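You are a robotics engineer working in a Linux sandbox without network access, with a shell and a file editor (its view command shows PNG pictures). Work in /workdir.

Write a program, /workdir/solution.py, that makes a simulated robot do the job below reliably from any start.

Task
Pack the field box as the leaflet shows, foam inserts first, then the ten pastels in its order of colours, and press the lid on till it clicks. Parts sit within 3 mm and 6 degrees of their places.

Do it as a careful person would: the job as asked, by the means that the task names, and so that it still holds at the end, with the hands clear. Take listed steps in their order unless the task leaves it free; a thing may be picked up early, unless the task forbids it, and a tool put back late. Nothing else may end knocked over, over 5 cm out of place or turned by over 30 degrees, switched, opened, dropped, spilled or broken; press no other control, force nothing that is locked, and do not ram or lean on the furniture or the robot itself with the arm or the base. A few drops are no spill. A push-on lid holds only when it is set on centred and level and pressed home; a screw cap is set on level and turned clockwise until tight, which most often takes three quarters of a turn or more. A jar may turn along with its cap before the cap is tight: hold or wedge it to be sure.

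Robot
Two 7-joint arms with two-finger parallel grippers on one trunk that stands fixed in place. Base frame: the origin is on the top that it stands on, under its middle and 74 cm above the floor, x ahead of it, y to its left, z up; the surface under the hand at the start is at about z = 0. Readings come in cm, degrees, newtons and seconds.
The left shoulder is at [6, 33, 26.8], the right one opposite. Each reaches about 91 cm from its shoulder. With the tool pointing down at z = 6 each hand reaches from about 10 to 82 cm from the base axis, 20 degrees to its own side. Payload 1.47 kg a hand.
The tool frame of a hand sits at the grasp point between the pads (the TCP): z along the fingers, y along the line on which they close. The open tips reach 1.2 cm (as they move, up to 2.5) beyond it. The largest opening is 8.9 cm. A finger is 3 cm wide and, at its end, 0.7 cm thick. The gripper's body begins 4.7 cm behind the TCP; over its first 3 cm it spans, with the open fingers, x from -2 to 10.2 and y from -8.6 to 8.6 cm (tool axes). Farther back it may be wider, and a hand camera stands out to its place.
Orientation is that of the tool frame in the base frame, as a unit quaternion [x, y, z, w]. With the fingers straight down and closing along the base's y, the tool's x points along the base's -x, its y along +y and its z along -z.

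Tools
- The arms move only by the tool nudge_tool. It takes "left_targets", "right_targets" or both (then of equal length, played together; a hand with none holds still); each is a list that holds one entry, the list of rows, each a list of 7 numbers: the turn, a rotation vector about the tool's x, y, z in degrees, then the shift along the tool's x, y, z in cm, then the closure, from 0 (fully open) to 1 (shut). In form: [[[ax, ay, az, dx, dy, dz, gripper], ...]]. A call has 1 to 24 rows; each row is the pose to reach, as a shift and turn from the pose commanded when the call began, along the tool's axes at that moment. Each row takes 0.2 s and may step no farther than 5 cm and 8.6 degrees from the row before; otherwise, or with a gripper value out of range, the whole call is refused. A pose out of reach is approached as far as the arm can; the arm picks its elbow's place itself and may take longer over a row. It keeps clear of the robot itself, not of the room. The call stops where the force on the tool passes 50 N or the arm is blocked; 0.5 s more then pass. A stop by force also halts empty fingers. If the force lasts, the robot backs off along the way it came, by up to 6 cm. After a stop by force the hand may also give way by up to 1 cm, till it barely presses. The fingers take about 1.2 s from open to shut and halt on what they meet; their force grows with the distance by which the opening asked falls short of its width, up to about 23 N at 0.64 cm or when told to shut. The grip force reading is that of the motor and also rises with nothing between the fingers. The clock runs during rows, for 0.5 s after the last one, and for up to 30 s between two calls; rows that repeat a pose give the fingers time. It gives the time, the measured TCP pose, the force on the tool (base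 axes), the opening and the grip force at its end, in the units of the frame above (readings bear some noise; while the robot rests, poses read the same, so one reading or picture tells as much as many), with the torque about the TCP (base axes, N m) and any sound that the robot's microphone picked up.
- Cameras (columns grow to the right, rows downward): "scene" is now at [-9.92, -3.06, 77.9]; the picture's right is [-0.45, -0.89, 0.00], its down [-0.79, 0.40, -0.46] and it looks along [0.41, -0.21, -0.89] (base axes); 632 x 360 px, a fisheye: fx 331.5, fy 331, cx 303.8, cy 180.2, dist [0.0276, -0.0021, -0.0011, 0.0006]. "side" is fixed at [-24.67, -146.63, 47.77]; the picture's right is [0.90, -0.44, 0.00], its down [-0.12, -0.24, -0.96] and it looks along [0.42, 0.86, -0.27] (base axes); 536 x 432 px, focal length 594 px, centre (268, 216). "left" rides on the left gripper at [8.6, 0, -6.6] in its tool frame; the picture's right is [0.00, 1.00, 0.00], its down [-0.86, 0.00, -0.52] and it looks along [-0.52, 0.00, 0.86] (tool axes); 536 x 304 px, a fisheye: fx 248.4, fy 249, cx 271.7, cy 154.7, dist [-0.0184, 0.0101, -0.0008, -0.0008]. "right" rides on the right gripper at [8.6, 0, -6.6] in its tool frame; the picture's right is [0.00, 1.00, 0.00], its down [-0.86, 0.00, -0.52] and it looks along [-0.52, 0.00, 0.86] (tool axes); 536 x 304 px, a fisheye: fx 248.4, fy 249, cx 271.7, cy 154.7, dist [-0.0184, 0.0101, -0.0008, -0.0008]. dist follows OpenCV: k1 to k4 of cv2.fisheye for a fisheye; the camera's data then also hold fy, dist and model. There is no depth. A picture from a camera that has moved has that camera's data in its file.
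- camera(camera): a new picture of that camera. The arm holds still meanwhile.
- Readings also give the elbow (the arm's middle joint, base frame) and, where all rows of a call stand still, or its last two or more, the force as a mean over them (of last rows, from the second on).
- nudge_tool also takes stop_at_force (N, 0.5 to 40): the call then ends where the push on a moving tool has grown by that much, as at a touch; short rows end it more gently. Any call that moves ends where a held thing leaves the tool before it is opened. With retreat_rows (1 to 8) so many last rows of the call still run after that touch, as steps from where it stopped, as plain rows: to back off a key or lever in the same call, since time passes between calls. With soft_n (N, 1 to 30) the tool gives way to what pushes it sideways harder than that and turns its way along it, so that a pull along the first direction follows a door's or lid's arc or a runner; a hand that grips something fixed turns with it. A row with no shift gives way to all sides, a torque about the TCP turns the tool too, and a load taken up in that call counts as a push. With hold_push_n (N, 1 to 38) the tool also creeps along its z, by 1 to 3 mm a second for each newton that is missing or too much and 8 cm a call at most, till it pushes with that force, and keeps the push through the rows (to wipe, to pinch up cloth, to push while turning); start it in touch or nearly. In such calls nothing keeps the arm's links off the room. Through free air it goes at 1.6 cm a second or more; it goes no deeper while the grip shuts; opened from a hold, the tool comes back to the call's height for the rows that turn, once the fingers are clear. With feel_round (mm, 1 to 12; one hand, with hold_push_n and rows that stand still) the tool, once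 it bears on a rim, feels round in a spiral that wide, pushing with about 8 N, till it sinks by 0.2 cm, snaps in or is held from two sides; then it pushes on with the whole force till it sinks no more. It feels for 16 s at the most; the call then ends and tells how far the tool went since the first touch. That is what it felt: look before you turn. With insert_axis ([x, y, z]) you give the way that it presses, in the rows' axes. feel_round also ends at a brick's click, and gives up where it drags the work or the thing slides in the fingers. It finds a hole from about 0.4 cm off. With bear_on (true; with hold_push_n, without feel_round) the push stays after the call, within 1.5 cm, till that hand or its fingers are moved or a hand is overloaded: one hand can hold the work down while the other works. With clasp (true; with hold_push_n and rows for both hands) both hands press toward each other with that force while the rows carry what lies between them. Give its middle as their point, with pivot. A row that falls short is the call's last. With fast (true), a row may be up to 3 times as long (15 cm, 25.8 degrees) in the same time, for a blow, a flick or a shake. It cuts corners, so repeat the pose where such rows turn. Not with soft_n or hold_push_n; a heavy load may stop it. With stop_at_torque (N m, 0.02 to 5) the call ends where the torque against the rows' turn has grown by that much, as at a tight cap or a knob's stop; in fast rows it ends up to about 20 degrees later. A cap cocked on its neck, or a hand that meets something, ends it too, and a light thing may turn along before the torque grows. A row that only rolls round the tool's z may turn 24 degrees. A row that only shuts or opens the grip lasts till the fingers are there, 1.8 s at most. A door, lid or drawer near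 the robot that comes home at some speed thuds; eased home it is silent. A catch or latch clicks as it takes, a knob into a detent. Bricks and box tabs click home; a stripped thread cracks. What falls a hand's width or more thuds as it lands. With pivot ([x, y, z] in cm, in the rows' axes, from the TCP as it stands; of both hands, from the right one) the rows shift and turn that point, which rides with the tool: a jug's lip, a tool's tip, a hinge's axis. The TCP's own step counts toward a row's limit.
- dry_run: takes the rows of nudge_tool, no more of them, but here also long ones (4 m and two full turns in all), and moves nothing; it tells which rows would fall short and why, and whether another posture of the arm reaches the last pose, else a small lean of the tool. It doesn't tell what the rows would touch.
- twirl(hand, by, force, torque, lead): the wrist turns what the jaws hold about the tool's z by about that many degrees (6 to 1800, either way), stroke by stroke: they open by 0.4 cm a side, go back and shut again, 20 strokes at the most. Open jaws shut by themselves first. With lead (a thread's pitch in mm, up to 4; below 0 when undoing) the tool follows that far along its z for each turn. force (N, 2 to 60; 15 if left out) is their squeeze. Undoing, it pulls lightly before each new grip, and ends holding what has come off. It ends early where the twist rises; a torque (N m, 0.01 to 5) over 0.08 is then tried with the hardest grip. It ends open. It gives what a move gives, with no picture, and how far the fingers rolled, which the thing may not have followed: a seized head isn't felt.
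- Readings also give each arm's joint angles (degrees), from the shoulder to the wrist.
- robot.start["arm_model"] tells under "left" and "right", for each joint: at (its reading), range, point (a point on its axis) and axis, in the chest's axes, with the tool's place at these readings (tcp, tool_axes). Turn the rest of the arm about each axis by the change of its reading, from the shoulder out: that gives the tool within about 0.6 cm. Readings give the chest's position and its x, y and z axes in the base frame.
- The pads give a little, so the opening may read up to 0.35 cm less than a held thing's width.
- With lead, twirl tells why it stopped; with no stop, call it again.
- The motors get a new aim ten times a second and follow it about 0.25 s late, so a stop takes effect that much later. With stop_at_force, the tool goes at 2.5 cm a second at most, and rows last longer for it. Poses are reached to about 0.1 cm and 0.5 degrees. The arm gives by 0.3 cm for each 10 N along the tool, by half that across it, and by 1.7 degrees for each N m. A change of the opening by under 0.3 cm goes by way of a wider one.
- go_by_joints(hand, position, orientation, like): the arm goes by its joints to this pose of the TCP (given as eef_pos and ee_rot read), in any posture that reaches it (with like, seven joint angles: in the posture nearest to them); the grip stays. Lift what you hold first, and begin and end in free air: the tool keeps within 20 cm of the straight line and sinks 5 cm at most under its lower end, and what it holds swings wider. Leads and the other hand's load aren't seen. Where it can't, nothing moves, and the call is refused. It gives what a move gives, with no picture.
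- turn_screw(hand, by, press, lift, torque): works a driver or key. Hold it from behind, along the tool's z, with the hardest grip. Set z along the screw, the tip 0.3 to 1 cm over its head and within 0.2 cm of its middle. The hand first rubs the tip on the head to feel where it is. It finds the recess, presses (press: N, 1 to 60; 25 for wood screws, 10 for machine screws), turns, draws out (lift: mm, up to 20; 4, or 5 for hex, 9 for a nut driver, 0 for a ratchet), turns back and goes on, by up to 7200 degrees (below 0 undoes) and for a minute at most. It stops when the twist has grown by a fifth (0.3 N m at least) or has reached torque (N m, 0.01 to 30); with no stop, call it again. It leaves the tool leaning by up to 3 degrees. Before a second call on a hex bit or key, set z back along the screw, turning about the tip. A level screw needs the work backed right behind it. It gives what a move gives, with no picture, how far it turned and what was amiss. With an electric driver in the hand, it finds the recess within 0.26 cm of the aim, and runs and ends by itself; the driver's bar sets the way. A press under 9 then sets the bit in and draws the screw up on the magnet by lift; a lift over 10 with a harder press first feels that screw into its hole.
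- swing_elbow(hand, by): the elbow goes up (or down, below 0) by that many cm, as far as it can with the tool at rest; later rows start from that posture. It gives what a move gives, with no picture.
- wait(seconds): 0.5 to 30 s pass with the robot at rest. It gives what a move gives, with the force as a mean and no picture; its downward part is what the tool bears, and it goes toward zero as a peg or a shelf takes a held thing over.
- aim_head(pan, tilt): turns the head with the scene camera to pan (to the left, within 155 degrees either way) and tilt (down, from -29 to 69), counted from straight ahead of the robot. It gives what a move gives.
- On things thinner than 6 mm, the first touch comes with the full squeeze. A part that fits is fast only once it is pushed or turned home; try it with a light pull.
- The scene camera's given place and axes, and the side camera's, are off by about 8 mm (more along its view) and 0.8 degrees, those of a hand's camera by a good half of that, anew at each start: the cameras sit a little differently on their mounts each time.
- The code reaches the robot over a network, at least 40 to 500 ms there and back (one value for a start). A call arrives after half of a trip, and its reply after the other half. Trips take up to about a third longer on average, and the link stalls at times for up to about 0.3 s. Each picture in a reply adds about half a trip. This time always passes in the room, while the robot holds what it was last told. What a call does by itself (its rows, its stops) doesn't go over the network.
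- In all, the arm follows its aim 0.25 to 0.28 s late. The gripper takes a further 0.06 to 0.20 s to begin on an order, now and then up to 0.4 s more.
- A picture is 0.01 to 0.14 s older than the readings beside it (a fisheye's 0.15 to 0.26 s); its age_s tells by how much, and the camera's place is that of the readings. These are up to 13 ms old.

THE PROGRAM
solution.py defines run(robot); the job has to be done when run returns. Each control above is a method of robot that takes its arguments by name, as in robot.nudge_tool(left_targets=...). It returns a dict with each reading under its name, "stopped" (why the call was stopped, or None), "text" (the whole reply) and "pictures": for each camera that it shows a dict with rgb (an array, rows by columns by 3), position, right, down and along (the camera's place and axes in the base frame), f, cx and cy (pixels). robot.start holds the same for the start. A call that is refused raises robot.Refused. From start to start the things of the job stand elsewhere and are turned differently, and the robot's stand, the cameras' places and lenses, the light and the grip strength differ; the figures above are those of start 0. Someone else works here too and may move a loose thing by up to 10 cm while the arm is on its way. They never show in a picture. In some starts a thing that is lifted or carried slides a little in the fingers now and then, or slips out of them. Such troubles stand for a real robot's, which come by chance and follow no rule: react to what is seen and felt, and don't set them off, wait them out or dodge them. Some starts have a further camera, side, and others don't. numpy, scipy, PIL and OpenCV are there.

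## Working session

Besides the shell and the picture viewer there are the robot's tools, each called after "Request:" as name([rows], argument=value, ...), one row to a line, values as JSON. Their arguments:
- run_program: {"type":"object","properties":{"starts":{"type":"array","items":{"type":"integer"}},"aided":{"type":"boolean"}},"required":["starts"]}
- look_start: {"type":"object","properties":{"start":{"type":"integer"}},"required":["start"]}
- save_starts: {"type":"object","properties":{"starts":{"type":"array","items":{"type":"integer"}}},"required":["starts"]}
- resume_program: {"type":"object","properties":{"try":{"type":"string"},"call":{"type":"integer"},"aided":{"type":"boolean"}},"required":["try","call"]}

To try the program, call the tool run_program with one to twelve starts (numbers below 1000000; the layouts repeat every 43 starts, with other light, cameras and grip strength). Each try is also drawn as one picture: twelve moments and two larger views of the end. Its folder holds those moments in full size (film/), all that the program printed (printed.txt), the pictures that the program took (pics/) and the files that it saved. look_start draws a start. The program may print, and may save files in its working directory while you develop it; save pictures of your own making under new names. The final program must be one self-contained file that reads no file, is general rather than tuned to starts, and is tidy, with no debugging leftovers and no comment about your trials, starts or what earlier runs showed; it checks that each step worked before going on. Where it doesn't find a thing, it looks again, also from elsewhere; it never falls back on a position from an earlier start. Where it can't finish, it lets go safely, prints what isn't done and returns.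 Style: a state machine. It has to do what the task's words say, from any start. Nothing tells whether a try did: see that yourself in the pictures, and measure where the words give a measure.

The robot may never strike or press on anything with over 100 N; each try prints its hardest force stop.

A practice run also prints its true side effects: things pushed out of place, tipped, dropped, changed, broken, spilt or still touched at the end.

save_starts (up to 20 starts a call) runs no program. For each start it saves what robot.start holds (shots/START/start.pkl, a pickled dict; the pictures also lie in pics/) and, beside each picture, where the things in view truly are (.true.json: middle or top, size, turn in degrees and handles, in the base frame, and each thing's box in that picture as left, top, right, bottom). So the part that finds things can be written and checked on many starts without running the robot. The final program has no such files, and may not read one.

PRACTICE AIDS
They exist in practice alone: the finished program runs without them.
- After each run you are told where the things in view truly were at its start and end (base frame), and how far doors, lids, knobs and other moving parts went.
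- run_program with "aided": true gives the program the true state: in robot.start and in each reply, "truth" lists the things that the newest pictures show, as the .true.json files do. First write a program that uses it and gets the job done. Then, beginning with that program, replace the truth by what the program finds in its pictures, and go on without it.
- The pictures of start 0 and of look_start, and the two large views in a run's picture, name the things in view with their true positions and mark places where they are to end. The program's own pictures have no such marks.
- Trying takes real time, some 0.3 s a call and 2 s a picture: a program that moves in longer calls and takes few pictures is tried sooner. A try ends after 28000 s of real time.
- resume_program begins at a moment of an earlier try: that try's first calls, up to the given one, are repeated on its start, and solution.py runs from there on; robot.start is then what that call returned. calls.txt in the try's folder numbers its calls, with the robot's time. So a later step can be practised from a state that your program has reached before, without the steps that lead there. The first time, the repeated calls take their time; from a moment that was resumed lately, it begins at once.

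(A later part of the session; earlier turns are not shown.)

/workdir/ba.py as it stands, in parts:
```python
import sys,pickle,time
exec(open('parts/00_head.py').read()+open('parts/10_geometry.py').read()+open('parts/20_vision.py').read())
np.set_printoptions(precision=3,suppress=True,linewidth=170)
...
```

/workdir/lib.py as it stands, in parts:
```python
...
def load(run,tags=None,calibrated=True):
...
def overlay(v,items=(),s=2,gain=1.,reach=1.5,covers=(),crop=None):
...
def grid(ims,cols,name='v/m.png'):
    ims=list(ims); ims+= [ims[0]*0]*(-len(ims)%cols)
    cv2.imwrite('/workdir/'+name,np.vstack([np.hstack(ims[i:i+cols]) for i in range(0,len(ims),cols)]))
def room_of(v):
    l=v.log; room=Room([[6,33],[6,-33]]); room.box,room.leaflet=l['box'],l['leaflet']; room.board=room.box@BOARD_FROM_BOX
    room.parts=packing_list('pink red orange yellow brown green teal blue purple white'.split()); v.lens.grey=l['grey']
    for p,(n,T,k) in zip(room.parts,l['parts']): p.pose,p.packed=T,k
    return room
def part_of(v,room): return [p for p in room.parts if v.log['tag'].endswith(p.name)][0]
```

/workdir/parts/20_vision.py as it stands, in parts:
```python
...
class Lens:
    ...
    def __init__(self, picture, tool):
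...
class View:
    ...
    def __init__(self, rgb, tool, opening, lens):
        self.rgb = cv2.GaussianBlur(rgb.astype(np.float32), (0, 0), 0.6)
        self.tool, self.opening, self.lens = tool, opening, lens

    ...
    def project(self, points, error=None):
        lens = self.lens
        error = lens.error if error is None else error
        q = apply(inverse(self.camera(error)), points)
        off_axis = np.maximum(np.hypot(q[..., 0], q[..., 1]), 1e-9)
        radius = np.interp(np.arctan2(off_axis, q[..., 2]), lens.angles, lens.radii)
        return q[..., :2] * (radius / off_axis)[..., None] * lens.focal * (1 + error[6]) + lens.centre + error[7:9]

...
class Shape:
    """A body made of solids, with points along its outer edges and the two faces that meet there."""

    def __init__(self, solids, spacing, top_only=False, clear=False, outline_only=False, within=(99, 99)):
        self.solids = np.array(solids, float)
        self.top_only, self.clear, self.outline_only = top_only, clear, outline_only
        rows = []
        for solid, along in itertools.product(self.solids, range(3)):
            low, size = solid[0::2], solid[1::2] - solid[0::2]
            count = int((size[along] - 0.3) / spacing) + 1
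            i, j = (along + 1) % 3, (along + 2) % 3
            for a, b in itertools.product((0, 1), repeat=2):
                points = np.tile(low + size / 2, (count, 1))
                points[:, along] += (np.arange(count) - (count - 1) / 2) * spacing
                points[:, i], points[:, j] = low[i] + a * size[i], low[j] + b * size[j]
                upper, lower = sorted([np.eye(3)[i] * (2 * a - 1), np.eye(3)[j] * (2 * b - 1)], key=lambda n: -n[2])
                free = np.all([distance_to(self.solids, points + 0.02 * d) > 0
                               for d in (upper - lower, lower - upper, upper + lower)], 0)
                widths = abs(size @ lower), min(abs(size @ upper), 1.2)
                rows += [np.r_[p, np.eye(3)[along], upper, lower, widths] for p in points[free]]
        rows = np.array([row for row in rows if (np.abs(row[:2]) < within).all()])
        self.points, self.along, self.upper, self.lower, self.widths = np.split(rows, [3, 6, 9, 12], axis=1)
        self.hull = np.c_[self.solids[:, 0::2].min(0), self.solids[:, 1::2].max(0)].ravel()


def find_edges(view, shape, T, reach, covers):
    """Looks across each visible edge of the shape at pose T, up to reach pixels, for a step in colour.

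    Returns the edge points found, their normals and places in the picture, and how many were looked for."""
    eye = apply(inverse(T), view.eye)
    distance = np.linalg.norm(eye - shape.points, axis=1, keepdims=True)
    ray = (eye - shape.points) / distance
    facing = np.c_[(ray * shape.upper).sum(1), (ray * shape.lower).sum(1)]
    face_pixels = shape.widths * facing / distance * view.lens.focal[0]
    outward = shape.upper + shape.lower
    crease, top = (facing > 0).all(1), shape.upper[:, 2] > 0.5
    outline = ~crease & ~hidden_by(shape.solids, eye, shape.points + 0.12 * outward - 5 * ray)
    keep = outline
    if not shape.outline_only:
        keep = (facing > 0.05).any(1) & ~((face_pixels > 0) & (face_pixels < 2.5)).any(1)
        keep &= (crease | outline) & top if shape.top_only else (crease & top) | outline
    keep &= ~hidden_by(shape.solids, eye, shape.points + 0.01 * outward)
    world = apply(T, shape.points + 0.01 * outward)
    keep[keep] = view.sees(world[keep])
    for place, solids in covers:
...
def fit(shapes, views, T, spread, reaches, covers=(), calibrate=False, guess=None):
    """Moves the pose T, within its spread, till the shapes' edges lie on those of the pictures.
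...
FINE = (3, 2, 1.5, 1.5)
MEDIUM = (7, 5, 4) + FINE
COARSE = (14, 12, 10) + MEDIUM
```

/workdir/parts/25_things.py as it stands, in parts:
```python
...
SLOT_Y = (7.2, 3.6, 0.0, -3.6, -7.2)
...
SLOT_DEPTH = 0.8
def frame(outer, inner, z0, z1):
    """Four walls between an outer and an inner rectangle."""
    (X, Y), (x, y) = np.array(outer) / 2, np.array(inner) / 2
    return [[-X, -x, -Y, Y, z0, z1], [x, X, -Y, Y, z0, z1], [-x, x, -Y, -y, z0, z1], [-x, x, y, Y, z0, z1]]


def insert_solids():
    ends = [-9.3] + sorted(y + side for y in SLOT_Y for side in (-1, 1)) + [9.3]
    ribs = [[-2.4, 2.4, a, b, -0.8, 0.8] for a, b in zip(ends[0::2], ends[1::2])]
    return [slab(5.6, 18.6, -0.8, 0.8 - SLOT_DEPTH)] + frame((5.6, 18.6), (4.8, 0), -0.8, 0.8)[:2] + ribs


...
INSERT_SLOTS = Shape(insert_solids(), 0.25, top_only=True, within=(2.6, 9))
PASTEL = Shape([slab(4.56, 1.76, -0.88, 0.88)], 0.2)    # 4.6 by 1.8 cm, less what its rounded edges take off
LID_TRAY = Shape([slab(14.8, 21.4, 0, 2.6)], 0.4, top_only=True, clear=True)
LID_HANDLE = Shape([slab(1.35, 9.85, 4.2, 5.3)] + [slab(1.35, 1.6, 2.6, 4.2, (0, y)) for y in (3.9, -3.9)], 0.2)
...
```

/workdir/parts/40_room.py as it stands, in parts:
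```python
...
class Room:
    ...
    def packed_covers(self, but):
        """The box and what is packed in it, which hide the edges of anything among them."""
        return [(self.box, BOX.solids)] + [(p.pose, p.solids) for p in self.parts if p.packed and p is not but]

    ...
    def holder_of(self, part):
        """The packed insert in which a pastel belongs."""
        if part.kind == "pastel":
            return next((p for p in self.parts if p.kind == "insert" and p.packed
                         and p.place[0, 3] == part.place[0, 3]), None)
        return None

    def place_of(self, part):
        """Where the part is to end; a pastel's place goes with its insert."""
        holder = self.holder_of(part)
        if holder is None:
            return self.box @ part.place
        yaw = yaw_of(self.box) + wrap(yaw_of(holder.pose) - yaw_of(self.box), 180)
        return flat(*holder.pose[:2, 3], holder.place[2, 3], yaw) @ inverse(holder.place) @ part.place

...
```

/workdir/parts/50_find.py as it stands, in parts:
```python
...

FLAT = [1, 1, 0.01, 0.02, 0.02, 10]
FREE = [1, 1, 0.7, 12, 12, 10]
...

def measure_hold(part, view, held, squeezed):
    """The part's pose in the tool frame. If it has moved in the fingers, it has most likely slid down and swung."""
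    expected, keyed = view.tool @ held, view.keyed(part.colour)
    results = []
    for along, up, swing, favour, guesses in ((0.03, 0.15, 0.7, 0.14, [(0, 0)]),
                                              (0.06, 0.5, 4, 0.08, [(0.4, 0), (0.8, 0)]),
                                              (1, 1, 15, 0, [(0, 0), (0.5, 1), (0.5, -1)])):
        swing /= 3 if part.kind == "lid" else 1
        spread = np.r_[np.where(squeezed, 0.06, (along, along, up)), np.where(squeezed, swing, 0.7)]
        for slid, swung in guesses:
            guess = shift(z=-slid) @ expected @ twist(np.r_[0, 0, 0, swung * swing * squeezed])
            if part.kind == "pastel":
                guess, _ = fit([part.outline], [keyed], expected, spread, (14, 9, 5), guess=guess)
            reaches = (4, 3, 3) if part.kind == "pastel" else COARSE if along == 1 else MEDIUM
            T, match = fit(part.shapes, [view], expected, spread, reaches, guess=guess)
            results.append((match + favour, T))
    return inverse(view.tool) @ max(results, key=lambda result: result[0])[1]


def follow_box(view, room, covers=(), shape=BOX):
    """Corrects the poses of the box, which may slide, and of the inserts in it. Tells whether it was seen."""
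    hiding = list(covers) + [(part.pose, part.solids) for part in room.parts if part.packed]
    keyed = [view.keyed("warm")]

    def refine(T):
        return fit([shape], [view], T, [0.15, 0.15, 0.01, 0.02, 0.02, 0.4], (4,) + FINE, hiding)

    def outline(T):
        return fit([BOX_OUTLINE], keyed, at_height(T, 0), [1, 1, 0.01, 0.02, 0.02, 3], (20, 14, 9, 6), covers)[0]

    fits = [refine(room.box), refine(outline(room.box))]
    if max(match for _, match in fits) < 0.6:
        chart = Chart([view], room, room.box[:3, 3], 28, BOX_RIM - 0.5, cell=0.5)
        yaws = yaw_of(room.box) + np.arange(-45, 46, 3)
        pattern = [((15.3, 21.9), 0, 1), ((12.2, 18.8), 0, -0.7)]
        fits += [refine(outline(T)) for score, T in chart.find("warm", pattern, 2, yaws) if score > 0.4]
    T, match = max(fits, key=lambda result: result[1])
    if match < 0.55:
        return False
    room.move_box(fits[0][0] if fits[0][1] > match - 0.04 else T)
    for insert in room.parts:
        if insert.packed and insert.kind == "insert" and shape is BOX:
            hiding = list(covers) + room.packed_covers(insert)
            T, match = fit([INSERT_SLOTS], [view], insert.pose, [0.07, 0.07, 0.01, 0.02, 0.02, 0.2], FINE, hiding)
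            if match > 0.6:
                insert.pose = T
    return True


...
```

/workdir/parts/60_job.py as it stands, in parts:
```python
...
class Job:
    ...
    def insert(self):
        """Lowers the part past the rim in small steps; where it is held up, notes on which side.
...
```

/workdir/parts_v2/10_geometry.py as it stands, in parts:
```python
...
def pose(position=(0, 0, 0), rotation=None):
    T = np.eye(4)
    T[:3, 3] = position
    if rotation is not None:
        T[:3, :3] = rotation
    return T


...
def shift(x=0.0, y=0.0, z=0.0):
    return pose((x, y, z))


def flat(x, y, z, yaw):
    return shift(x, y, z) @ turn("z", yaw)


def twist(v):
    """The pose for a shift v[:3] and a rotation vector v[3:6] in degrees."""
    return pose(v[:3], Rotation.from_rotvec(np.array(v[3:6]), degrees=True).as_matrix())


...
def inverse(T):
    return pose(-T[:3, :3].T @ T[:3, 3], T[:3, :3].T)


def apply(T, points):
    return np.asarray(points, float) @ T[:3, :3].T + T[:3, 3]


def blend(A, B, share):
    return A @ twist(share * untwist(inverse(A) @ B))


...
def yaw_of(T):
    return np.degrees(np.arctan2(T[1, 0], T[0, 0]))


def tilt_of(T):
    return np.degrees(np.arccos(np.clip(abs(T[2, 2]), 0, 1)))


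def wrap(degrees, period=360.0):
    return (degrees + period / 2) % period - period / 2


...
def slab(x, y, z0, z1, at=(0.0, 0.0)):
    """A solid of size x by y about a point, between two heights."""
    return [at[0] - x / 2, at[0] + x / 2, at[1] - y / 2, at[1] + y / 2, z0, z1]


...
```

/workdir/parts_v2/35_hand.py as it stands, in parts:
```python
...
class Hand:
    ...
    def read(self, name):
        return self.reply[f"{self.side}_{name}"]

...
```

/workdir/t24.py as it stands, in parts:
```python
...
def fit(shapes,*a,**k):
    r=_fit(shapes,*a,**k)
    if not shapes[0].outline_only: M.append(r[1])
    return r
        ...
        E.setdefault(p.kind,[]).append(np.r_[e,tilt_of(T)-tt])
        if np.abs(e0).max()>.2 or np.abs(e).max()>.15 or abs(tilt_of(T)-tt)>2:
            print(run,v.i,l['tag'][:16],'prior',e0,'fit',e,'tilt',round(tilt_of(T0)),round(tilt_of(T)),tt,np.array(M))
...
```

```bash
cd /workdir && cat > t32.py <<'E'
exec(open('lib.py').read())
import sys
def solids(hw,hl):
    ends = [-9.3] + sorted(y + side for y in SLOT_Y for side in (-hw, hw)) + [9.3]
    ribs = [[-hl, hl, a, b, -0.8, 0.8] for a, b in zip(ends[0::2], ends[1::2])]
    return [slab(5.6, 18.6, -0.8, 0.8 - SLOT_DEPTH)] + frame((5.6, 18.6), (2*hl, 0), -0.8, 0.8)[:2] + ribs
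def err(v,T,t): return ((T[:3,3]-t['centre'])@v.room.box[:3,:3])[:2]
S=Shape(solids(.95,2.4), 0.25, top_only=True, within=(2.6, 9)); ims=[]
for run in sys.argv[1:]:
  for tag in ('take_aim','check_part'):
    E=[]
    for v in load(run,[tag]):
        l=v.log
        if 'pastel' not in l['tag'] or v.tool[2,3]>16: continue
        v.room=room_of(v); p=part_of(v,v.room); ins=v.room.holder_of(p)
        if abs(v.tool[:3,0]@v.room.box[:3,0])<.5: continue
        t=min([t for t in v.log['truth'] if 'insert' in t['name']],key=lambda t:np.linalg.norm(ins.pose[:2,3]-t['centre'][:2]))
        cov=([(v.tool@l['held'],p.opaque)] if l['held'] is not None else [])+v.room.packed_covers(ins)
        T,m=fit([S],[v],ins.pose,[.07,.07,.01,.02,.02,.2],FINE,cov)
        E.append([err(v,T,t)[0],err(v,v.room.box,[t for t in v.log['truth'] if 'field box' in t['name']][0])[0],m])
        if tag=='take_aim' and abs(E[-1][0])>.14 and len(ims)<4 and (not ims or last!=run): ims.append(overlay(v,[(S,flat(*t['centre'],yaw_of(T)))],2.2,gain=2.2,covers=cov,crop=(60,20,480,260))); last=run
    E=np.array(E); print(run,tag,'ins',E[:,0],'box',E[:,1].mean().round(2),'m',E[:,2].mean().round(2))
grid(ims,2)
E
python3 t32.py 016_start53 016_start59 016_start54 016_start57 016_start80 016_start82 015_start20 015_start26 015_start41
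```

```text
016_start53 take_aim ins [-0.06 -0.05 -0.06 -0.09 -0.12 -0.12  0.09 -0.07  0.01 -0.09 -0.05] box -0.07 m 0.73
016_start53 check_part ins [ 0.02 -0.01 -0.03  0.03  0.08  0.06  0.03 -0.    0.02] box -0.01 m 0.81
016_start59 take_aim ins [ 0.24  0.04  0.01 -0.11 -0.07  0.05  0.17  0.11  0.09 -0.02 -0.08 -0.14  0.08  0.06  0.01] box 0.01 m 0.78
016_start59 check_part ins [ 0.04  0.05 -0.03 -0.05 -0.1   0.13 -0.01 -0.04  0.09  0.  ] box -0.0 m 0.81
016_start54 take_aim ins [ 0.1  -0.04 -0.11 -0.08 -0.1   0.06  0.08  0.01  0.11  0.01 -0.   -0.07] box -0.04 m 0.63
016_start54 check_part ins [ 0.19 -0.   -0.07 -0.09  0.13  0.04 -0.02 -0.01 -0.08] box -0.04 m 0.75
016_start57 take_aim ins [ 0.09  0.1   0.14  0.02  0.01 -0.01  0.02  0.03] box -0.05 m 0.83
016_start57 check_part ins [ 0.08  0.08  0.04 -0.04  0.08  0.01  0.01 -0.02] box -0.03 m 0.84
016_start80 take_aim ins [ 0.06  0.02 -0.16 -0.19 -0.21 -0.11 -0.05 -0.05  0.05 -0.2  -0.11] box -0.02 m 0.58
016_start80 check_part ins [ 0.03 -0.07 -0.08 -0.15 -0.19  0.03 -0.04  0.13 -0.14 -0.06] box 0.01 m 0.76
016_start82 take_aim ins [ 0.02 -0.03  0.   -0.06 -0.07 -0.04  0.02 -0.   -0.09 -0.03] box -0.07 m 0.75
016_start82 check_part ins [ 0.02  0.04 -0.04 -0.03 -0.1   0.08 -0.02 -0.    0.   -0.12] box -0.06 m 0.81
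015_start20 take_aim ins [-0.03  0.01 -0.02 -0.15 -0.13 -0.11 -0.11 -0.05  0.09  0.02 -0.04 -0.05 -0.05 -0.07] box -0.04 m 0.66
015_start20 check_part ins [ 0.03 -0.08 -0.1  -0.13  0.05 -0.01 -0.   -0.04 -0.09] box -0.04 m 0.79
015_start26 take_aim ins [ 0.21  0.22  0.04 -0.02 -0.01 -0.1  -0.09  0.01 -0.05 -0.11  0.05 -0.11 -0.14] box -0.0 m 0.73
015_start26 check_part ins [ 0.07 -0.03 -0.05 -0.09  0.07  0.06 -0.02 -0.02 -0.03] box 0.01 m 0.78
015_start41 take_aim ins [ 0.06 -0.09 -0.03 -0.06 -0.07 -0.15 -0.06  0.08 -0.   -0.08 -0.13 -0.2  -0.14] box 0.01 m 0.65
015_start41 check_part ins [-0.02 -0.    0.05 -0.09 -0.04  0.07 -0.04 -0.   -0.02 -0.06] box 0.05 m 0.82
```

View /workdir/v/m.png

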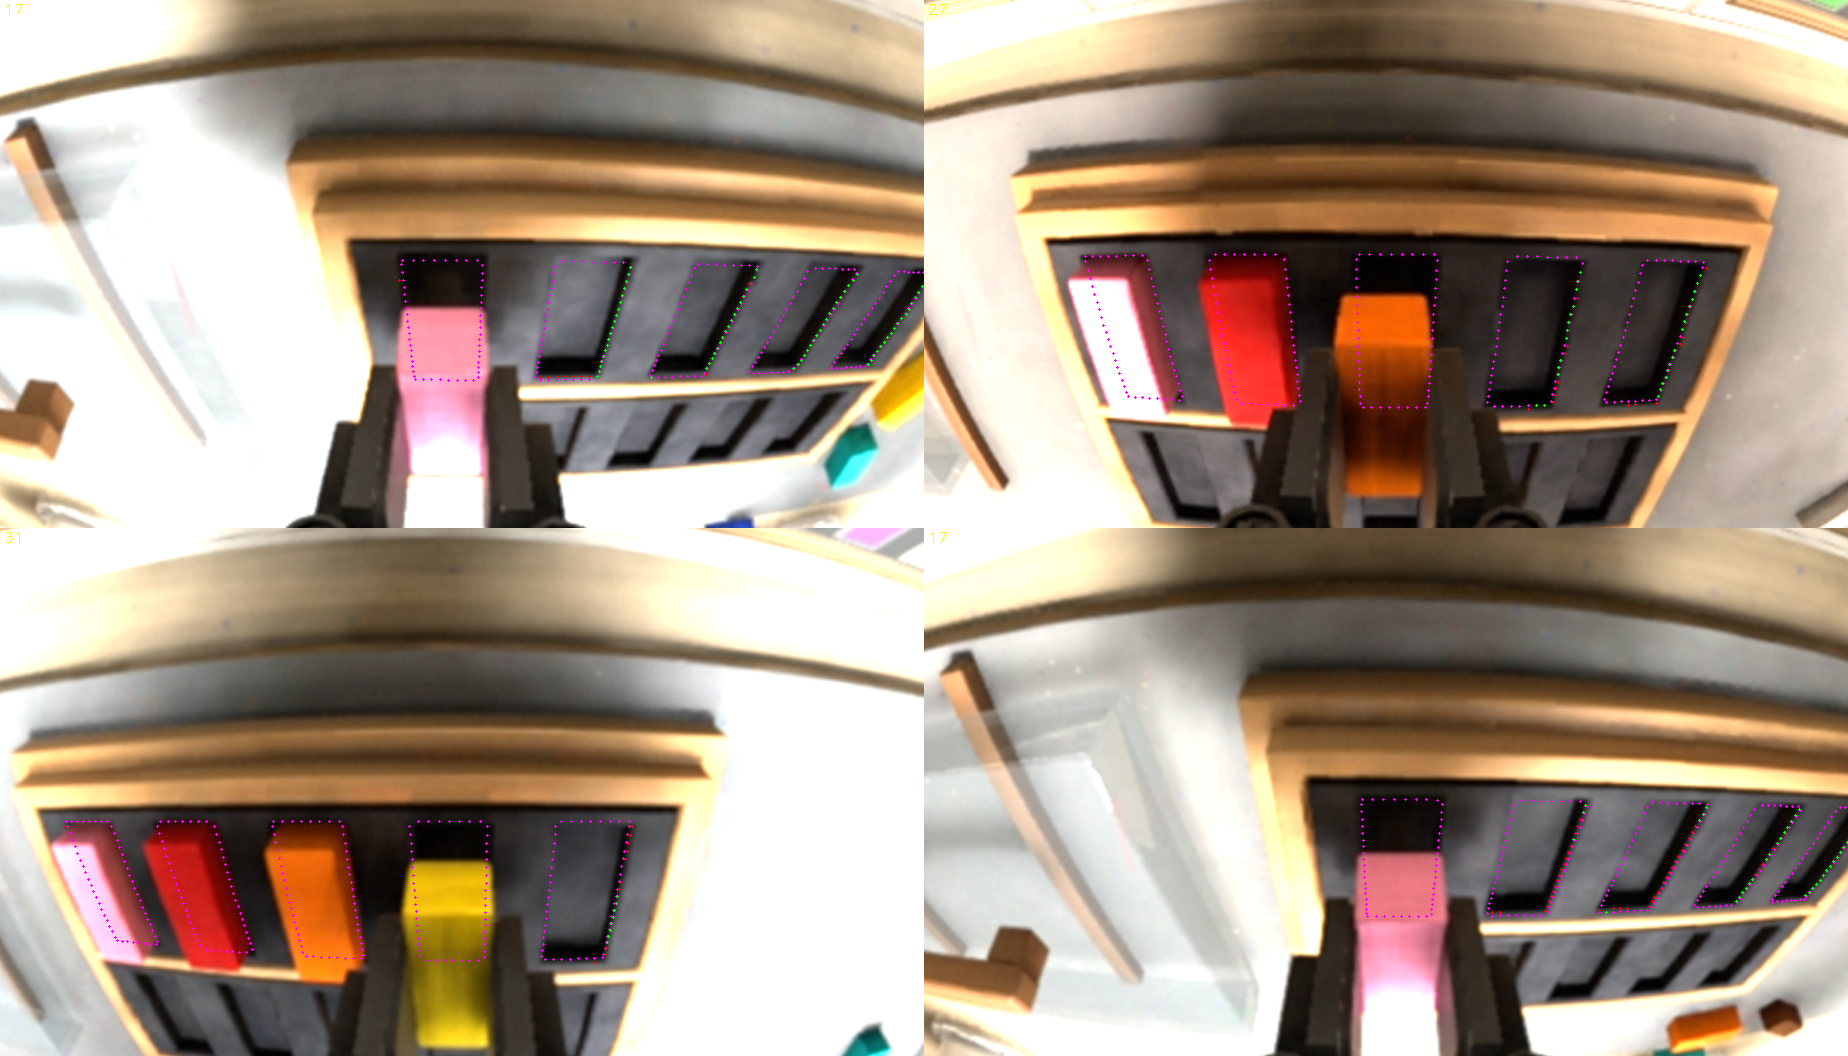

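```bash
cd /workdir && python3 - <<'E'
p='parts/20_vision.py'; s=open(p).read()
s=s.replace("""    def __init__(self, solids, spacing, top_only=False, clear=False, outline_only=False, within=(99, 99)):
        self.solids = np.array(solids, float)
        self.top_only, self.clear, self.outline_only = top_only, clear, outline_only
""","""    def __init__(self, solids, spacing, top_only=False, clear=False, outline_only=False, holes_within=None):
        self.solids = np.array(solids, float)
        self.top_only, self.clear, self.outline_only = top_only, clear, outline_only
        self.holes_only = holes_within is not None
""")
s=s.replace("if (np.abs(row[:2]) < within).all()])","if not self.holes_only or (np.abs(row[:2]) < holes_within).all()])")
s=s.replace("""    crease, top = (facing > 0).all(1), shape.upper[:, 2] > 0.5
""","""    crease, top = (facing > 0).all(1) | shape.holes_only, shape.upper[:, 2] > 0.5
""")
open(p,'w').write(s)
p='parts/25_things.py'; s=open(p).read()
s=s.replace("within=(2.6, 9)","holes_within=(2.6, 9)")
open(p,'w').write(s)
E
cat > t31.py <<'E'
exec(open('lib.py').read())
import sys
R=[]
for run in sys.argv[1:]:
    V=[]
    for v in load(run,['take_aim','check_part']):
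        l=v.log
        if 'lid' in l['tag'] or l['tag'].startswith('take_aim') and 'insert' in l['tag']: continue
        v.room=room_of(v); v.p=part_of(v,v.room); v.run=run; V.append(v)
    R.append(V)
def solids(hw,hl):
    ends = [-9.3] + sorted(y + side for y in SLOT_Y for side in (-hw, hw)) + [9.3]
    ribs = [[-hl, hl, a, b, -0.8, 0.8] for a, b in zip(ends[0::2], ends[1::2])]
    return [slab(5.6, 18.6, -0.8, 0.8 - SLOT_DEPTH)] + frame((5.6, 18.6), (2*hl, 0), -0.8, 0.8)[:2] + ribs
for hw,hl,holes,share,thr in ((.95,2.4,False,0,.6),(.95,2.4,False,1,.6),(.95,2.4,False,.3,.6),(1,2.4,True,1,.35),(.97,2.37,True,1,.35),(.97,2.37,True,.5,.35),(.97,2.37,True,.3,.35)):
    S=Shape(solids(hw,hl), 0.25, top_only=True, holes_within=(2.6, 9)); S.holes_only=holes; E=[]
    for V in R:
        rel={}
        for v in V:
            l=v.log; p=v.p; ins=p if p.kind=='insert' else v.room.holder_of(p); box=v.room.box
            if ins is None or not ins.packed: continue
            t=min([t for t in l['truth'] if 'insert' in t['name']],key=lambda t:np.linalg.norm(ins.pose[:2,3]-t['centre'][:2]))
            cov=([(v.tool@l['held'],p.opaque)] if l['held'] is not None else [])+v.room.packed_covers(ins)
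            T0=box@rel.get(ins.name,ins.place)
            T,m=fit([S],[v],T0,[.07,.07,.01,.02,.02,.2],(4,)+FINE if p is ins else FINE,cov)
            T=blend(T0,T,(share if p is not ins else share>0)*(m>thr)); rel[ins.name]=inverse(box)@T
            if l['tag'].startswith('take_aim') and v.tool[2,3]<12:
                y=p.place[1,3]; tb=flat(*t['centre'],yaw_of(box))
                E.append(np.r_[apply(inverse(tb)@T,[0,y,0])[:2]-[0,y],m,wrap(yaw_of(T)-yaw_of(box))])
    E=np.array(E); print(hw,hl,holes,share,'mean',E.mean(0),'std',E.std(0).round(3).tolist(),'m5',np.percentile(E[:,2],5).round(2))
E
python3 t31.py 016_start53 016_start59 016_start54 016_start57 016_start80 016_start82 015_start20 015_start26 015_start41
```

```text
0.95 2.4 False 0 mean [-0.03 -0.02  0.69 -0.  ] std [0.078, 0.068, 0.281, 0.0] m5 0.08
0.95 2.4 False 1 mean [-0.01 -0.    0.68  0.02] std [0.082, 0.051, 0.3, 0.096] m5 0.08
0.95 2.4 False 0.3 mean [-0.02 -0.    0.69  0.01] std [0.07, 0.049, 0.297, 0.065] m5 0.01
1 2.4 True 1 mean [ 0.02  0.03  0.64 -0.02] std [0.062, 0.05, 0.128, 0.181] m5 0.43
0.97 2.37 True 1 mean [ 0.04  0.02  0.63 -0.08] std [0.068, 0.053, 0.129, 0.17] m5 0.42
0.97 2.37 True 0.5 mean [ 0.05  0.01  0.63 -0.06] std [0.059, 0.048, 0.13, 0.113] m5 0.41
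0.97 2.37 True 0.3 mean [ 0.05  0.01  0.63 -0.04] std [0.061, 0.05, 0.13, 0.086] m5 0.41
```

```bash
cd /workdir && python3 - <<'E'
p='parts/25_things.py'; s=open(p).read()
s=s.replace("""def insert_solids():
    ends = [-9.3] + sorted(y + side for y in SLOT_Y for side in (-1, 1)) + [9.3]""","""def insert_solids():
    ends = [-9.3] + sorted(y + side for y in SLOT_Y for side in (-0.96, 0.96)) + [9.3]""")
open(p,'w').write(s)
p='parts/50_find.py'; s=open(p).read()
s=s.replace("""            if match > 0.6:
                insert.pose = T
""","""            if match > 0.35:
                insert.pose = blend(insert.pose, T, 0.5)
""")
s=s.replace("""            if part.kind == "pastel":
                guess, _ = fit([part.outline], [keyed], expected, spread, (14, 9, 5), guess=guess)
            reaches = (4, 3, 3) if part.kind == "pastel" else COARSE if along == 1 else MEDIUM
            T, match = fit(part.shapes, [view], expected, spread, reaches, guess=guess)
""","""            if part.kind == "pastel":
                guess, _ = fit([part.outline], [keyed], expected, spread, (14, 9, 5), guess=guess)
                T, match = fit(part.shapes, [view], expected, spread, (4, 3, 3), guess=guess)
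                match = 0.6 * match + 0.4 * fit([part.outline], [keyed], T, FIXED, (4,))[1]
            else:
                T, match = fit(part.shapes, [view], expected, spread, COARSE if along == 1 else MEDIUM, guess=guess)
""")
s=s.replace("FLAT = [1, 1, 0.01","FIXED = [0.001] * 6\nFLAT = [1, 1, 0.01")
s=s.replace("((0.03, 0.15, 0.7, 0.14, [(0, 0)]),","((0.03, 0.15, 0.7, 0.12, [(0, 0)]),")
open(p,'w').write(s)
E
cat > t33.py <<'E'
exec(open('lib.py').read())
import sys
for run in sys.argv[1:]:
    out=[]
    for v in load(run,['check_part back','check_part front']):
        room=room_of(v); p=part_of(v,room); place=room.place_of(p)
        T,m=fit([INSERT_SLOTS],[v],place,[0.2, 0.2, 0.3, 5, 5, 3], (4,) + FINE, room.packed_covers(p))
        w=[fit([INSERT_SLOTS],[v],place@twist(d),[0.2, 0.2, 0.3, 5, 5, 3], (4,) + FINE, room.packed_covers(p))[1] for d in ([.5,0,1.6,0,0,0],[0,.5,.8,5,0,0],[0.3,0,.6,0,15,0])]
        t=min([t for t in v.log['truth'] if 'insert' in t['name']],key=lambda t:np.linalg.norm(T[:2,3]-t['centre'][:2]))
        out.append(f'{m:.2f} {T[:3,3]-t["centre"]} t{tilt_of(T):.1f} wrong {np.array(w)}')
    print(run,*out)
E
python3 t33.py 016_start53 016_start59 016_start54 016_start57 016_start80 016_start82 015_start20 015_start26 015_start41 > o3.txt; sed -i "s/        if not shapes\[0\].outline_only: M/        if not shapes[0].outline_only: M/" t24.py; (python3 t24.py 016_start53 016_start59 016_start54 015_start14 > o1.txt 2>&1 &) ; python3 t24.py 015_start20 016_start57 016_start80 016_start82 > o2.txt 2>&1; sleep 25; cat o3.txt o1.txt o2.txt
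```

```text
016_start53 0.74 [ 0.04  0.03 -0.01] t0.8 wrong [0.19 0.35 0.53] 0.71 [-0.04  0.03  0.03] t1.6 wrong [0.45 0.19 0.45]
016_start59 0.80 [ 0.06  0.02 -0.03] t0.2 wrong [0.18 0.35 0.53] 0.68 [ 0.04 -0.05 -0.02] t0.6 wrong [0.39 0.43 0.58]
016_start54 0.74 [0.   0.06 0.02] t0.4 wrong [0.51 0.24 0.75] 0.70 [ 0.04 -0.02  0.01] t1.7 wrong [0.42 0.39 0.54]
016_start57 0.76 [-0.01  0.04 -0.  ] t1.5 wrong [0.45 0.34 0.75] 0.71 [-0.02  0.01  0.  ] t2.2 wrong [0.41 0.43 0.5 ]
016_start80 0.68 [-0.06  0.05  0.02] t1.9 wrong [0.48 0.51 0.34] 0.73 [ 0.01 -0.06  0.02] t0.7 wrong [0.42 0.43 0.57]
016_start82 0.76 [ 0.    0.01 -0.  ] t0.9 wrong [0.49 0.41 0.74] 0.68 [-0.   -0.09 -0.04] t1.7 wrong [0.45 0.33 0.56]
015_start20 0.75 [ 0.01 -0.06  0.03] t0.9 wrong [0.47 0.43 0.53] 0.76 [ 0.04 -0.02  0.08] t1.1 wrong [0.33 0.45 0.75]
015_start26 0.73 [ 0.06 -0.02 -0.04] t1.9 wrong [0.36 0.3  0.4 ] 0.69 [0.03 0.03 0.01] t1.0 wrong [0.47 0.36 0.46]
015_start41 0.73 [ 0.   -0.05  0.03] t0.8 wrong [0.44 0.17 0.74] 0.69 [ 0.02 -0.12  0.05] t2.0 wrong [0.44 0.42 0.68]
016_start53 31 take_aim brown p prior [-0.06  0.01 -0.03] fit [-0.06  0.01 -0.07] tilt 0 3 0 [0.76 0.85 0.85 0.85 0.85 0.85]
016_start53 32 take_aim brown p prior [-0.04 -0.01 -0.01] fit [-0.34  0.    0.15] tilt 3 2 0 [0.88 0.88 0.88 0.9  0.9  0.9 ]
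016_start53 33 take_aim brown p prior [-0.39  0.04  0.11] fit [-0.38  0.04  0.11] tilt 1 1 3 [0.82 0.84 0.84 0.86 0.86 0.86]
016_start53 67 set_down purple  prior [-0.08  0.06 -0.22] fit [-0.08  0.05 -0.05] tilt 0 0 2 [0.94 0.94 0.94 0.94 0.94 0.94]
016_start59 47 take_aim purple  prior [ 0.05  0.03 -0.02] fit [ 0.05  0.02 -0.02] tilt 0 0 4 [0.84 0.86 0.86 0.83 0.83 0.83]
016_start59 48 take_aim purple  prior [-0.01  0.09 -0.06] fit [-0.01  0.09 -0.06] tilt 0 0 4 [0.86 0.89 0.89 0.88 0.88 0.88]
016_start59 49 take_aim purple  prior [0.07 0.05 0.02] fit [0.07 0.04 0.01] tilt 0 0 4 [0.84 0.84 0.84 0.81 0.81 0.81]
016_start59 50 take_aim purple  prior [-0.    0.01 -0.05] fit [-0.    0.01 -0.05] tilt 0 0 3 [0.86 0.86 0.86 0.83 0.83 0.83]
016_start54 15 take_aim back fo prior [ 0.01 -0.04 -0.39] fit [-0.05 -0.02  0.02] tilt 0 0 1 [0.75 0.79 0.79 0.78 0.78 0.78]
015_start14 16 take_aim front f prior [-0.15  0.   -0.29] fit [-0.13 -0.02 -0.04] tilt 0 1 1 [0.83 0.81 0.81 0.81 0.81 0.81]
015_start14 31 take_aim orange  prior [-0.47 -0.01  0.21] fit [ 0.02 -0.05 -0.1 ] tilt 0 17 20 [0.5  0.64 0.64 0.88 0.75 0.88]
015_start14 33 take_aim orange  prior [ 0.   -0.02 -0.09] fit [ 0.   -0.02 -0.09] tilt 3 3 0 [0.84 0.84 0.84 0.84 0.84 0.84]
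insert 9 med [-0.03 -0.   -0.02  0.2 ] p90 [0.09 0.04 0.05 0.67]
pastel 81 med [-0.01  0.01 -0.03  0.19] p90 [0.09 0.05 0.09 1.96]
lid 3 med [ 0.03  0.    0.07 -0.45] p90 [0.06 0.05 0.11 0.63]
015_start20 39 take_aim brown p prior [ 0.02  0.05 -0.44] fit [ 0.01  0.06 -0.1 ] tilt 0 4 3 [0.64 0.81 0.81 0.82 0.82 0.82]
015_start20 54 take_aim blue pa prior [-0.04 -0.02 -0.18] fit [-0.03  0.    0.  ] tilt 0 3 0 [0.64 0.82 0.82 0.82 0.82 0.82]
015_start20 61 take_aim white p prior [-0.04  0.03 -0.42] fit [-0.02  0.04 -0.15] tilt 0 0 1 [0.83 0.83 0.83 0.83 0.83 0.83]
016_start57 55 take_aim lid prior [ 0.08 -0.04 -0.23] fit [ 0.06 -0.1   0.05] tilt 0 0 0 [0.74 0.76 0.78 0.82 0.8  0.81]
016_start80 48 take_aim white p prior [-0.02 -0.03  0.03] fit [-0.04 -0.02 -0.08] tilt 0 4 1 [0.67 0.83 0.83 0.83 0.83 0.83]
016_start80 49 take_aim white p prior [-0.02  0.05 -0.07] fit [-0.02  0.05 -0.07] tilt 0 0 4 [0.83 0.83 0.83 0.83 0.83 0.83]
insert 11 med [-0.06  0.02  0.    0.43] p90 [0.09 0.08 0.08 0.8 ]
pastel 56 med [-0.03  0.   -0.04  0.3 ] p90 [0.08 0.06 0.1  1.43]
lid 4 med [0.01 0.01 0.03 0.22] p90 [0.05 0.09 0.04 0.35]
```

```bash
cd /workdir && cat > t34.py <<'E'
exec(open('lib.py').read())
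import sys
R={}
for run in sys.argv[1:]:
    last=-9; rows=[]
    for v in load(run,['take_aim']):
        l=v.log; first=v.i!=last+1; last=v.i
        if 'pastel' not in l['tag'] or not first: continue
        T=v.tool@l['held0']; t=[t for t in l['truth'] if l['tag'].split()[1] in t['name']][0]
        if np.abs(T[:3,3]-t['centre']).max()>.12 or 1<t['tilt']<89 or v.opening>3: continue
        P,n,uv,_=find_edges(v,PASTEL,T,3,()); r=((uv-v.project(apply(T,P)))*n).sum(1)
        s=np.sign(apply(inverse(T),v.eye)[0]); e=(t['centre']-T[:3,3])@v.tool[:3,:3]
        g=[(P[:,0]*s>2.2)&(P[:,2]<-.87),(P[:,0]*s>2.2)&(P[:,2]>.87),(P[:,0]*s<-2.2)&(P[:,2]>.87),(P[:,0]*s>2.2)&(np.abs(P[:,2])<.87)]
        rows.append([np.mean(r[k]) if k.sum()>3 else np.nan for k in g]+[e[0],e[2]])
    rows=np.array(rows); print(run,len(rows),np.nanmedian(rows,0),np.nanstd(rows,0)); R[run]=rows
A=np.vstack(list(R.values())); print(np.nanmedian(A,0),np.nanmean(A,0))
E
python3 t34.py 016_start53 016_start59 016_start54 016_start57 016_start80 016_start82 015_start20 015_start26 015_start41 015_start14 2>&1 | grep -v -i warn
```

```text
  rows=np.array(rows); print(run,len(rows),np.nanmedian(rows,0),np.nanstd(rows,0)); R[run]=rows
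  var = nanvar(a, axis=axis, dtype=dtype, out=out, ddof=ddof,
016_start53 8 [-1.55  0.31  0.81  0.12  0.05 -0.03] [0.46 0.   0.45 0.14 0.05 0.03]
016_start59 9 [-0.28 -0.06  0.13  0.36 -0.02 -0.02] [0.39 0.56 0.39 0.16 0.03 0.03]
016_start54 9 [-1.4  -0.73  0.71  0.17 -0.02 -0.  ] [0.47 0.   0.34 0.1  0.03 0.03]
016_start57 7 [-1.71   nan  1.16  0.08 -0.   -0.02] [0.45  nan 0.31 0.11 0.04 0.03]
016_start80 10 [-1.4  -0.65  0.48  0.06  0.03 -0.04] [0.61 0.   0.53 0.17 0.04 0.02]
016_start82 10 [-1.07   nan  0.7   0.15  0.03 -0.02] [0.44  nan 0.49 0.15 0.03 0.02]
015_start20 8 [-1.19 -0.71  0.68  0.14  0.05 -0.01] [0.5  0.   0.38 0.16 0.04 0.04]
015_start26 8 [-1.   -1.07  0.53  0.2  -0.01 -0.  ] [0.36 0.55 0.45 0.11 0.03 0.02]
015_start41 12 [-0.87   nan  0.61  0.31  0.    0.01] [0.67  nan 0.45 0.14 0.04 0.03]
015_start14 6 [-1.15   nan  0.58  0.05 -0.01  0.02] [0.43  nan 0.15 0.09 0.04 0.02]
[-1.1  -0.45  0.61  0.16  0.   -0.01] [-1.12 -0.38  0.61  0.17  0.01 -0.01]
```

```bash
cd /workdir && python3 - <<'E'
p='parts/50_find.py'; s=open(p).read()
s=s.replace("T, match = fit(part.shapes, [view], expected, spread, (4, 3, 3), guess=guess)","T, match = fit([SHADED_PASTEL], [view], expected, spread, (4, 3, 3), guess=guess)")
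open(p,'w').write(s)
p='parts/25_things.py'; s=open(p).read()
s=s.replace("LID_TRAY =","SHADED_PASTEL = Shape(PASTEL.solids, 0.2, clear=True)\nLID_TRAY =",1)
open(p,'w').write(s)
E
sed -i 's/or abs(tilt_of(T)-tt)>2:/or abs(tilt_of(T)-tt)>1.8:/' t24.py
(python3 t24.py 016_start53 016_start59 016_start54 015_start14 > o1.txt 2>&1 &) ; python3 t24.py 015_start20 016_start57 016_start80 016_start82 015_start41 > o2.txt 2>&1; sleep 5; cat o1.txt o2.txt; sed -i 's/find_edges(v,PASTEL/find_edges(v,SHADED_PASTEL/' t34.py;  python3 t34.py 016_start53 016_start59 016_start54 016_start57 016_start80 016_start82 2>&1 | grep -v -i warn
```

```text
016_start53 31 take_aim brown p prior [-0.06  0.01 -0.03] fit [-0.06  0.01 -0.06] tilt 0 2 0 [0.9  1.   1.   0.92 0.94 0.92]
016_start53 32 take_aim brown p prior [-0.04 -0.01 -0.01] fit [-0.36  0.    0.16] tilt 2 1 0 [1.   0.98 0.98 1.   1.   1.  ]
016_start53 33 take_aim brown p prior [-0.41  0.04  0.12] fit [-0.4   0.03  0.12] tilt 1 1 3 [0.99 0.97 0.97 0.97 0.97 0.97]
016_start53 67 set_down purple  prior [-0.08  0.06 -0.22] fit [-0.09  0.05 -0.05] tilt 0 0 2 [0.97 0.99 0.99 1.   1.   1.  ]
016_start59 47 take_aim purple  prior [ 0.05  0.03 -0.02] fit [ 0.05  0.02 -0.  ] tilt 0 0 4 [0.98 0.98 0.98 0.98 1.   0.98]
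016_start59 48 take_aim purple  prior [-0.01  0.09 -0.05] fit [-0.01  0.09 -0.06] tilt 0 1 4 [0.95 0.95 0.95 0.98 0.98 0.98]
016_start59 49 take_aim purple  prior [0.07 0.05 0.03] fit [0.07 0.04 0.03] tilt 0 1 4 [0.95 0.98 0.98 0.93 0.93 0.93]
016_start59 50 take_aim purple  prior [-0.    0.01 -0.03] fit [-0.01  0.   -0.03] tilt 1 1 3 [1.   1.   1.   0.98 0.98 0.98]
016_start54 15 take_aim back fo prior [ 0.01 -0.04 -0.39] fit [-0.05 -0.02  0.02] tilt 0 0 1 [0.75 0.79 0.79 0.78 0.78 0.78]
015_start14 16 take_aim front f prior [-0.15  0.   -0.29] fit [-0.13 -0.02 -0.04] tilt 0 1 1 [0.83 0.81 0.81 0.81 0.81 0.81]
015_start14 31 take_aim orange  prior [-0.47 -0.01  0.21] fit [ 0.02 -0.05 -0.1 ] tilt 0 17 20 [0.68 0.66 0.66 0.9  0.79 0.9 ]
015_start14 33 take_aim orange  prior [ 0.01 -0.02 -0.07] fit [ 0.01 -0.02 -0.08] tilt 3 3 0 [1. 1. 1. 1. 1. 1.]
015_start14 48 take_aim teal pa prior [ 0.02 -0.03 -0.05] fit [ 0.01 -0.06 -0.16] tilt 0 1 0 [1. 1. 1. 1. 1. 1.]
insert 9 med [-0.03 -0.   -0.02  0.2 ] p90 [0.09 0.04 0.05 0.67]
pastel 81 med [-0.01  0.   -0.04  0.27] p90 [0.09 0.05 0.11 1.78]
lid 3 med [ 0.03  0.    0.07 -0.45] p90 [0.06 0.05 0.11 0.63]
015_start20 39 take_aim brown p prior [ 0.02  0.05 -0.44] fit [ 0.01  0.06 -0.07] tilt 0 3 3 [0.82 1.   1.   1.   1.   1.  ]
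015_start20 54 take_aim blue pa prior [-0.04 -0.02 -0.18] fit [-0.03 -0.    0.02] tilt 0 2 0 [0.82 1.   1.   1.   1.   1.  ]
015_start20 61 take_aim white p prior [-0.04  0.03 -0.42] fit [-0.04  0.04 -0.29] tilt 0 5 1 [0.61 0.76 0.76 0.76 0.76 0.76]
016_start57 55 take_aim lid prior [ 0.08 -0.04 -0.23] fit [ 0.06 -0.1   0.05] tilt 0 0 0 [0.74 0.76 0.78 0.82 0.8  0.81]
015_start41 11 set_down back fo prior [ 0.49  0.03 -1.03] fit [ 0.    0.05 -0.55] tilt 1 8 11 [0.17 0.08 0.16 0.78 0.1  0.21]
015_start41 24 take_aim red pas prior [-0.   -0.05 -0.06] fit [ 0.05 -0.   -0.15] tilt 0 1 1 [1. 1. 1. 1. 1. 1.]
insert 15 med [-0.05  0.02 -0.01  0.24] p90 [0.09 0.09 0.08 0.81]
pastel 73 med [-0.03  0.01 -0.07  0.44] p90 [0.08 0.06 0.11 1.15]
lid 5 med [0.02 0.03 0.02 0.2 ] p90 [0.1  0.09 0.04 0.51]
016_start53 8 [-1.55 -2.48  0.83  0.12  0.05 -0.03] [0.46 0.42 0.45 0.14 0.05 0.03]
016_start59 9 [-0.28 -0.29  0.13  0.36 -0.02 -0.02] [0.39 0.58 0.38 0.16 0.03 0.03]
016_start54 9 [-1.4  -1.73  0.71  0.17 -0.02 -0.  ] [0.47 0.67 0.34 0.1  0.03 0.03]
016_start57 7 [-1.71 -2.13  1.16  0.08 -0.   -0.02] [0.45 0.47 0.31 0.11 0.04 0.03]
016_start80 10 [-1.4  -2.01  0.48  0.06  0.03 -0.04] [0.61 0.64 0.53 0.17 0.04 0.02]
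016_start82 10 [-1.07 -2.35  0.7   0.15  0.03 -0.02] [0.44 0.4  0.46 0.15 0.03 0.02]
[-1.23 -2.07  0.63  0.14  0.   -0.02] [-1.17 -1.74  0.6   0.15  0.01 -0.02]
```

```bash
cd /workdir && python3 - <<'E'
p='parts/50_find.py'; s=open(p).read()
a=s.index('def measure_hold('); b=s.index('def follow_box(')
s=s[:a]+'''def measure_hold(part, view, held, squeezed):
    """The part's pose in the tool frame. If it has moved in the fingers, it has most likely slid down and swung."""
    expected, keyed = view.tool @ held, view.keyed(part.colour)

    def refine(spread, guess, reaches):
        if part.kind != "pastel":
            return fit(part.shapes, [view], expected, spread, reaches, guess=guess)
        T, match = fit([part.outline], [keyed], expected, spread, (14, 9, 5), guess=guess)
        T, match = fit([SHADED_PASTEL], [view], expected, spread, (4, 3, 3), guess=T if match > 0.5 else guess)
        return T, match if match > 0.9 else 0.6 * match + 0.35 * fit([part.outline], [keyed], T, FIXED, (4,))[1]

    results = []
    for along, up, swing, favour, reaches, guesses in ((0.03, 0.15, 0.7, 0.12, MEDIUM, [(0, 0)]),
                                                       (0.06, 0.5, 4, 0.08, MEDIUM, [(0.4, 0), (0.8, 0)]),
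                                                       (1, 1, 15, 0, COARSE, [(0, 0), (0.5, 1), (0.5, -1)])):
        swing /= 3 if part.kind == "lid" else 1
        spread = np.r_[np.where(squeezed, 0.06, (along, along, up)), np.where(squeezed, swing, 0.7)]
        for slid, swung in guesses:
            guess = shift(z=-slid) @ expected @ twist(np.r_[0, 0, 0, swung * swing * squeezed])
            T, match = refine(spread, guess, reaches)
            results.append((match + favour, T))
    return inverse(view.tool) @ max(results, key=lambda result: result[0])[1]


'''+s[b:]
open(p,'w').write(s)
E
(python3 t24.py 016_start53 016_start59 016_start54 015_start14 > o1.txt 2>&1 &) ; python3 t24.py 015_start20 016_start57 016_start80 016_start82 015_start41 > o2.txt 2>&1; sleep 5; cat o1.txt o2.txt
```

```text
016_start53 31 take_aim brown p prior [-0.06  0.01 -0.03] fit [-0.06  0.01 -0.06] tilt 0 2 0 [0.9  1.   1.   0.92 0.94 0.92]
016_start53 32 take_aim brown p prior [-0.04 -0.01 -0.01] fit [-0.04 -0.01 -0.01] tilt 2 2 0 [1.   0.98 0.98 1.   1.   1.  ]
016_start53 33 take_aim brown p prior [-0.08  0.03 -0.04] fit [-0.08  0.03 -0.03] tilt 1 1 3 [0.98 0.97 0.97 0.97 0.97 0.97]
016_start53 67 set_down purple  prior [-0.08  0.06 -0.22] fit [-0.09  0.05 -0.05] tilt 0 0 2 [0.97 0.99 0.99 1.   1.   1.  ]
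016_start59 40 take_aim blue pa prior [-0.01 -0.03  0.04] fit [ 0.57 -0.03 -0.28] tilt 0 1 0 [0.72 0.71 0.71 0.94 0.94 0.94]
016_start59 41 set_down blue pa prior [ 0.59  0.05 -0.21] fit [-0.25  0.04  0.21] tilt 0 1 1 [0.67 0.67 0.54 0.89 1.   0.89]
016_start59 47 take_aim purple  prior [ 0.05  0.03 -0.02] fit [ 0.05  0.02 -0.  ] tilt 0 0 4 [0.98 0.98 0.98 0.98 1.   0.98]
016_start59 48 take_aim purple  prior [-0.01  0.09 -0.05] fit [-0.01  0.09 -0.06] tilt 0 1 4 [0.95 0.95 0.95 0.98 0.98 0.98]
016_start59 49 take_aim purple  prior [0.07 0.05 0.03] fit [0.07 0.04 0.03] tilt 0 1 4 [0.95 0.98 0.98 0.93 0.93 0.93]
016_start59 50 take_aim purple  prior [-0.    0.01 -0.03] fit [-0.01  0.   -0.03] tilt 1 1 3 [1.   1.   1.   0.98 0.98 0.98]
016_start54 15 take_aim back fo prior [ 0.01 -0.04 -0.39] fit [-0.05 -0.02  0.02] tilt 0 0 1 [0.75 0.79 0.79 0.78 0.78 0.78]
015_start14 16 take_aim front f prior [-0.15  0.   -0.29] fit [-0.13 -0.02 -0.04] tilt 0 1 1 [0.83 0.81 0.81 0.81 0.81 0.81]
015_start14 31 take_aim orange  prior [-0.47 -0.01  0.21] fit [ 0.02 -0.05 -0.1 ] tilt 0 17 20 [0.68 0.66 0.66 0.9  0.79 0.9 ]
015_start14 33 take_aim orange  prior [ 0.01 -0.02 -0.07] fit [ 0.01 -0.02 -0.08] tilt 3 3 0 [1. 1. 1. 1. 1. 1.]
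015_start14 48 take_aim teal pa prior [ 0.02 -0.03 -0.05] fit [ 0.01 -0.06 -0.16] tilt 0 1 0 [1. 1. 1. 1. 1. 1.]
insert 9 med [-0.03 -0.   -0.02  0.2 ] p90 [0.09 0.04 0.05 0.67]
pastel 81 med [-0.01  0.   -0.04  0.27] p90 [0.09 0.05 0.11 2.21]
lid 3 med [ 0.03  0.    0.07 -0.45] p90 [0.06 0.05 0.11 0.63]
015_start20 39 take_aim brown p prior [ 0.02  0.05 -0.44] fit [ 0.01  0.06 -0.07] tilt 0 3 3 [0.82 1.   1.   1.   1.   1.  ]
015_start20 54 take_aim blue pa prior [-0.04 -0.02 -0.18] fit [-0.03 -0.    0.02] tilt 0 2 0 [0.82 1.   1.   1.   1.   1.  ]
015_start20 61 take_aim white p prior [-0.04  0.03 -0.42] fit [-0.01  0.04 -0.15] tilt 0 0 1 [0.61 1.   0.91 0.76 0.96 0.58]
016_start57 55 take_aim lid prior [ 0.08 -0.04 -0.23] fit [ 0.06 -0.1   0.05] tilt 0 0 0 [0.74 0.76 0.78 0.82 0.8  0.81]
015_start41 11 set_down back fo prior [ 0.49  0.03 -1.03] fit [ 0.    0.05 -0.55] tilt 1 8 11 [0.17 0.08 0.16 0.78 0.1  0.21]
insert 15 med [-0.05  0.02 -0.01  0.24] p90 [0.09 0.09 0.08 0.81]
pastel 73 med [-0.03  0.01 -0.07  0.44] p90 [0.08 0.06 0.11 0.91]
lid 5 med [0.02 0.03 0.02 0.2 ] p90 [0.1  0.09 0.04 0.51]
```

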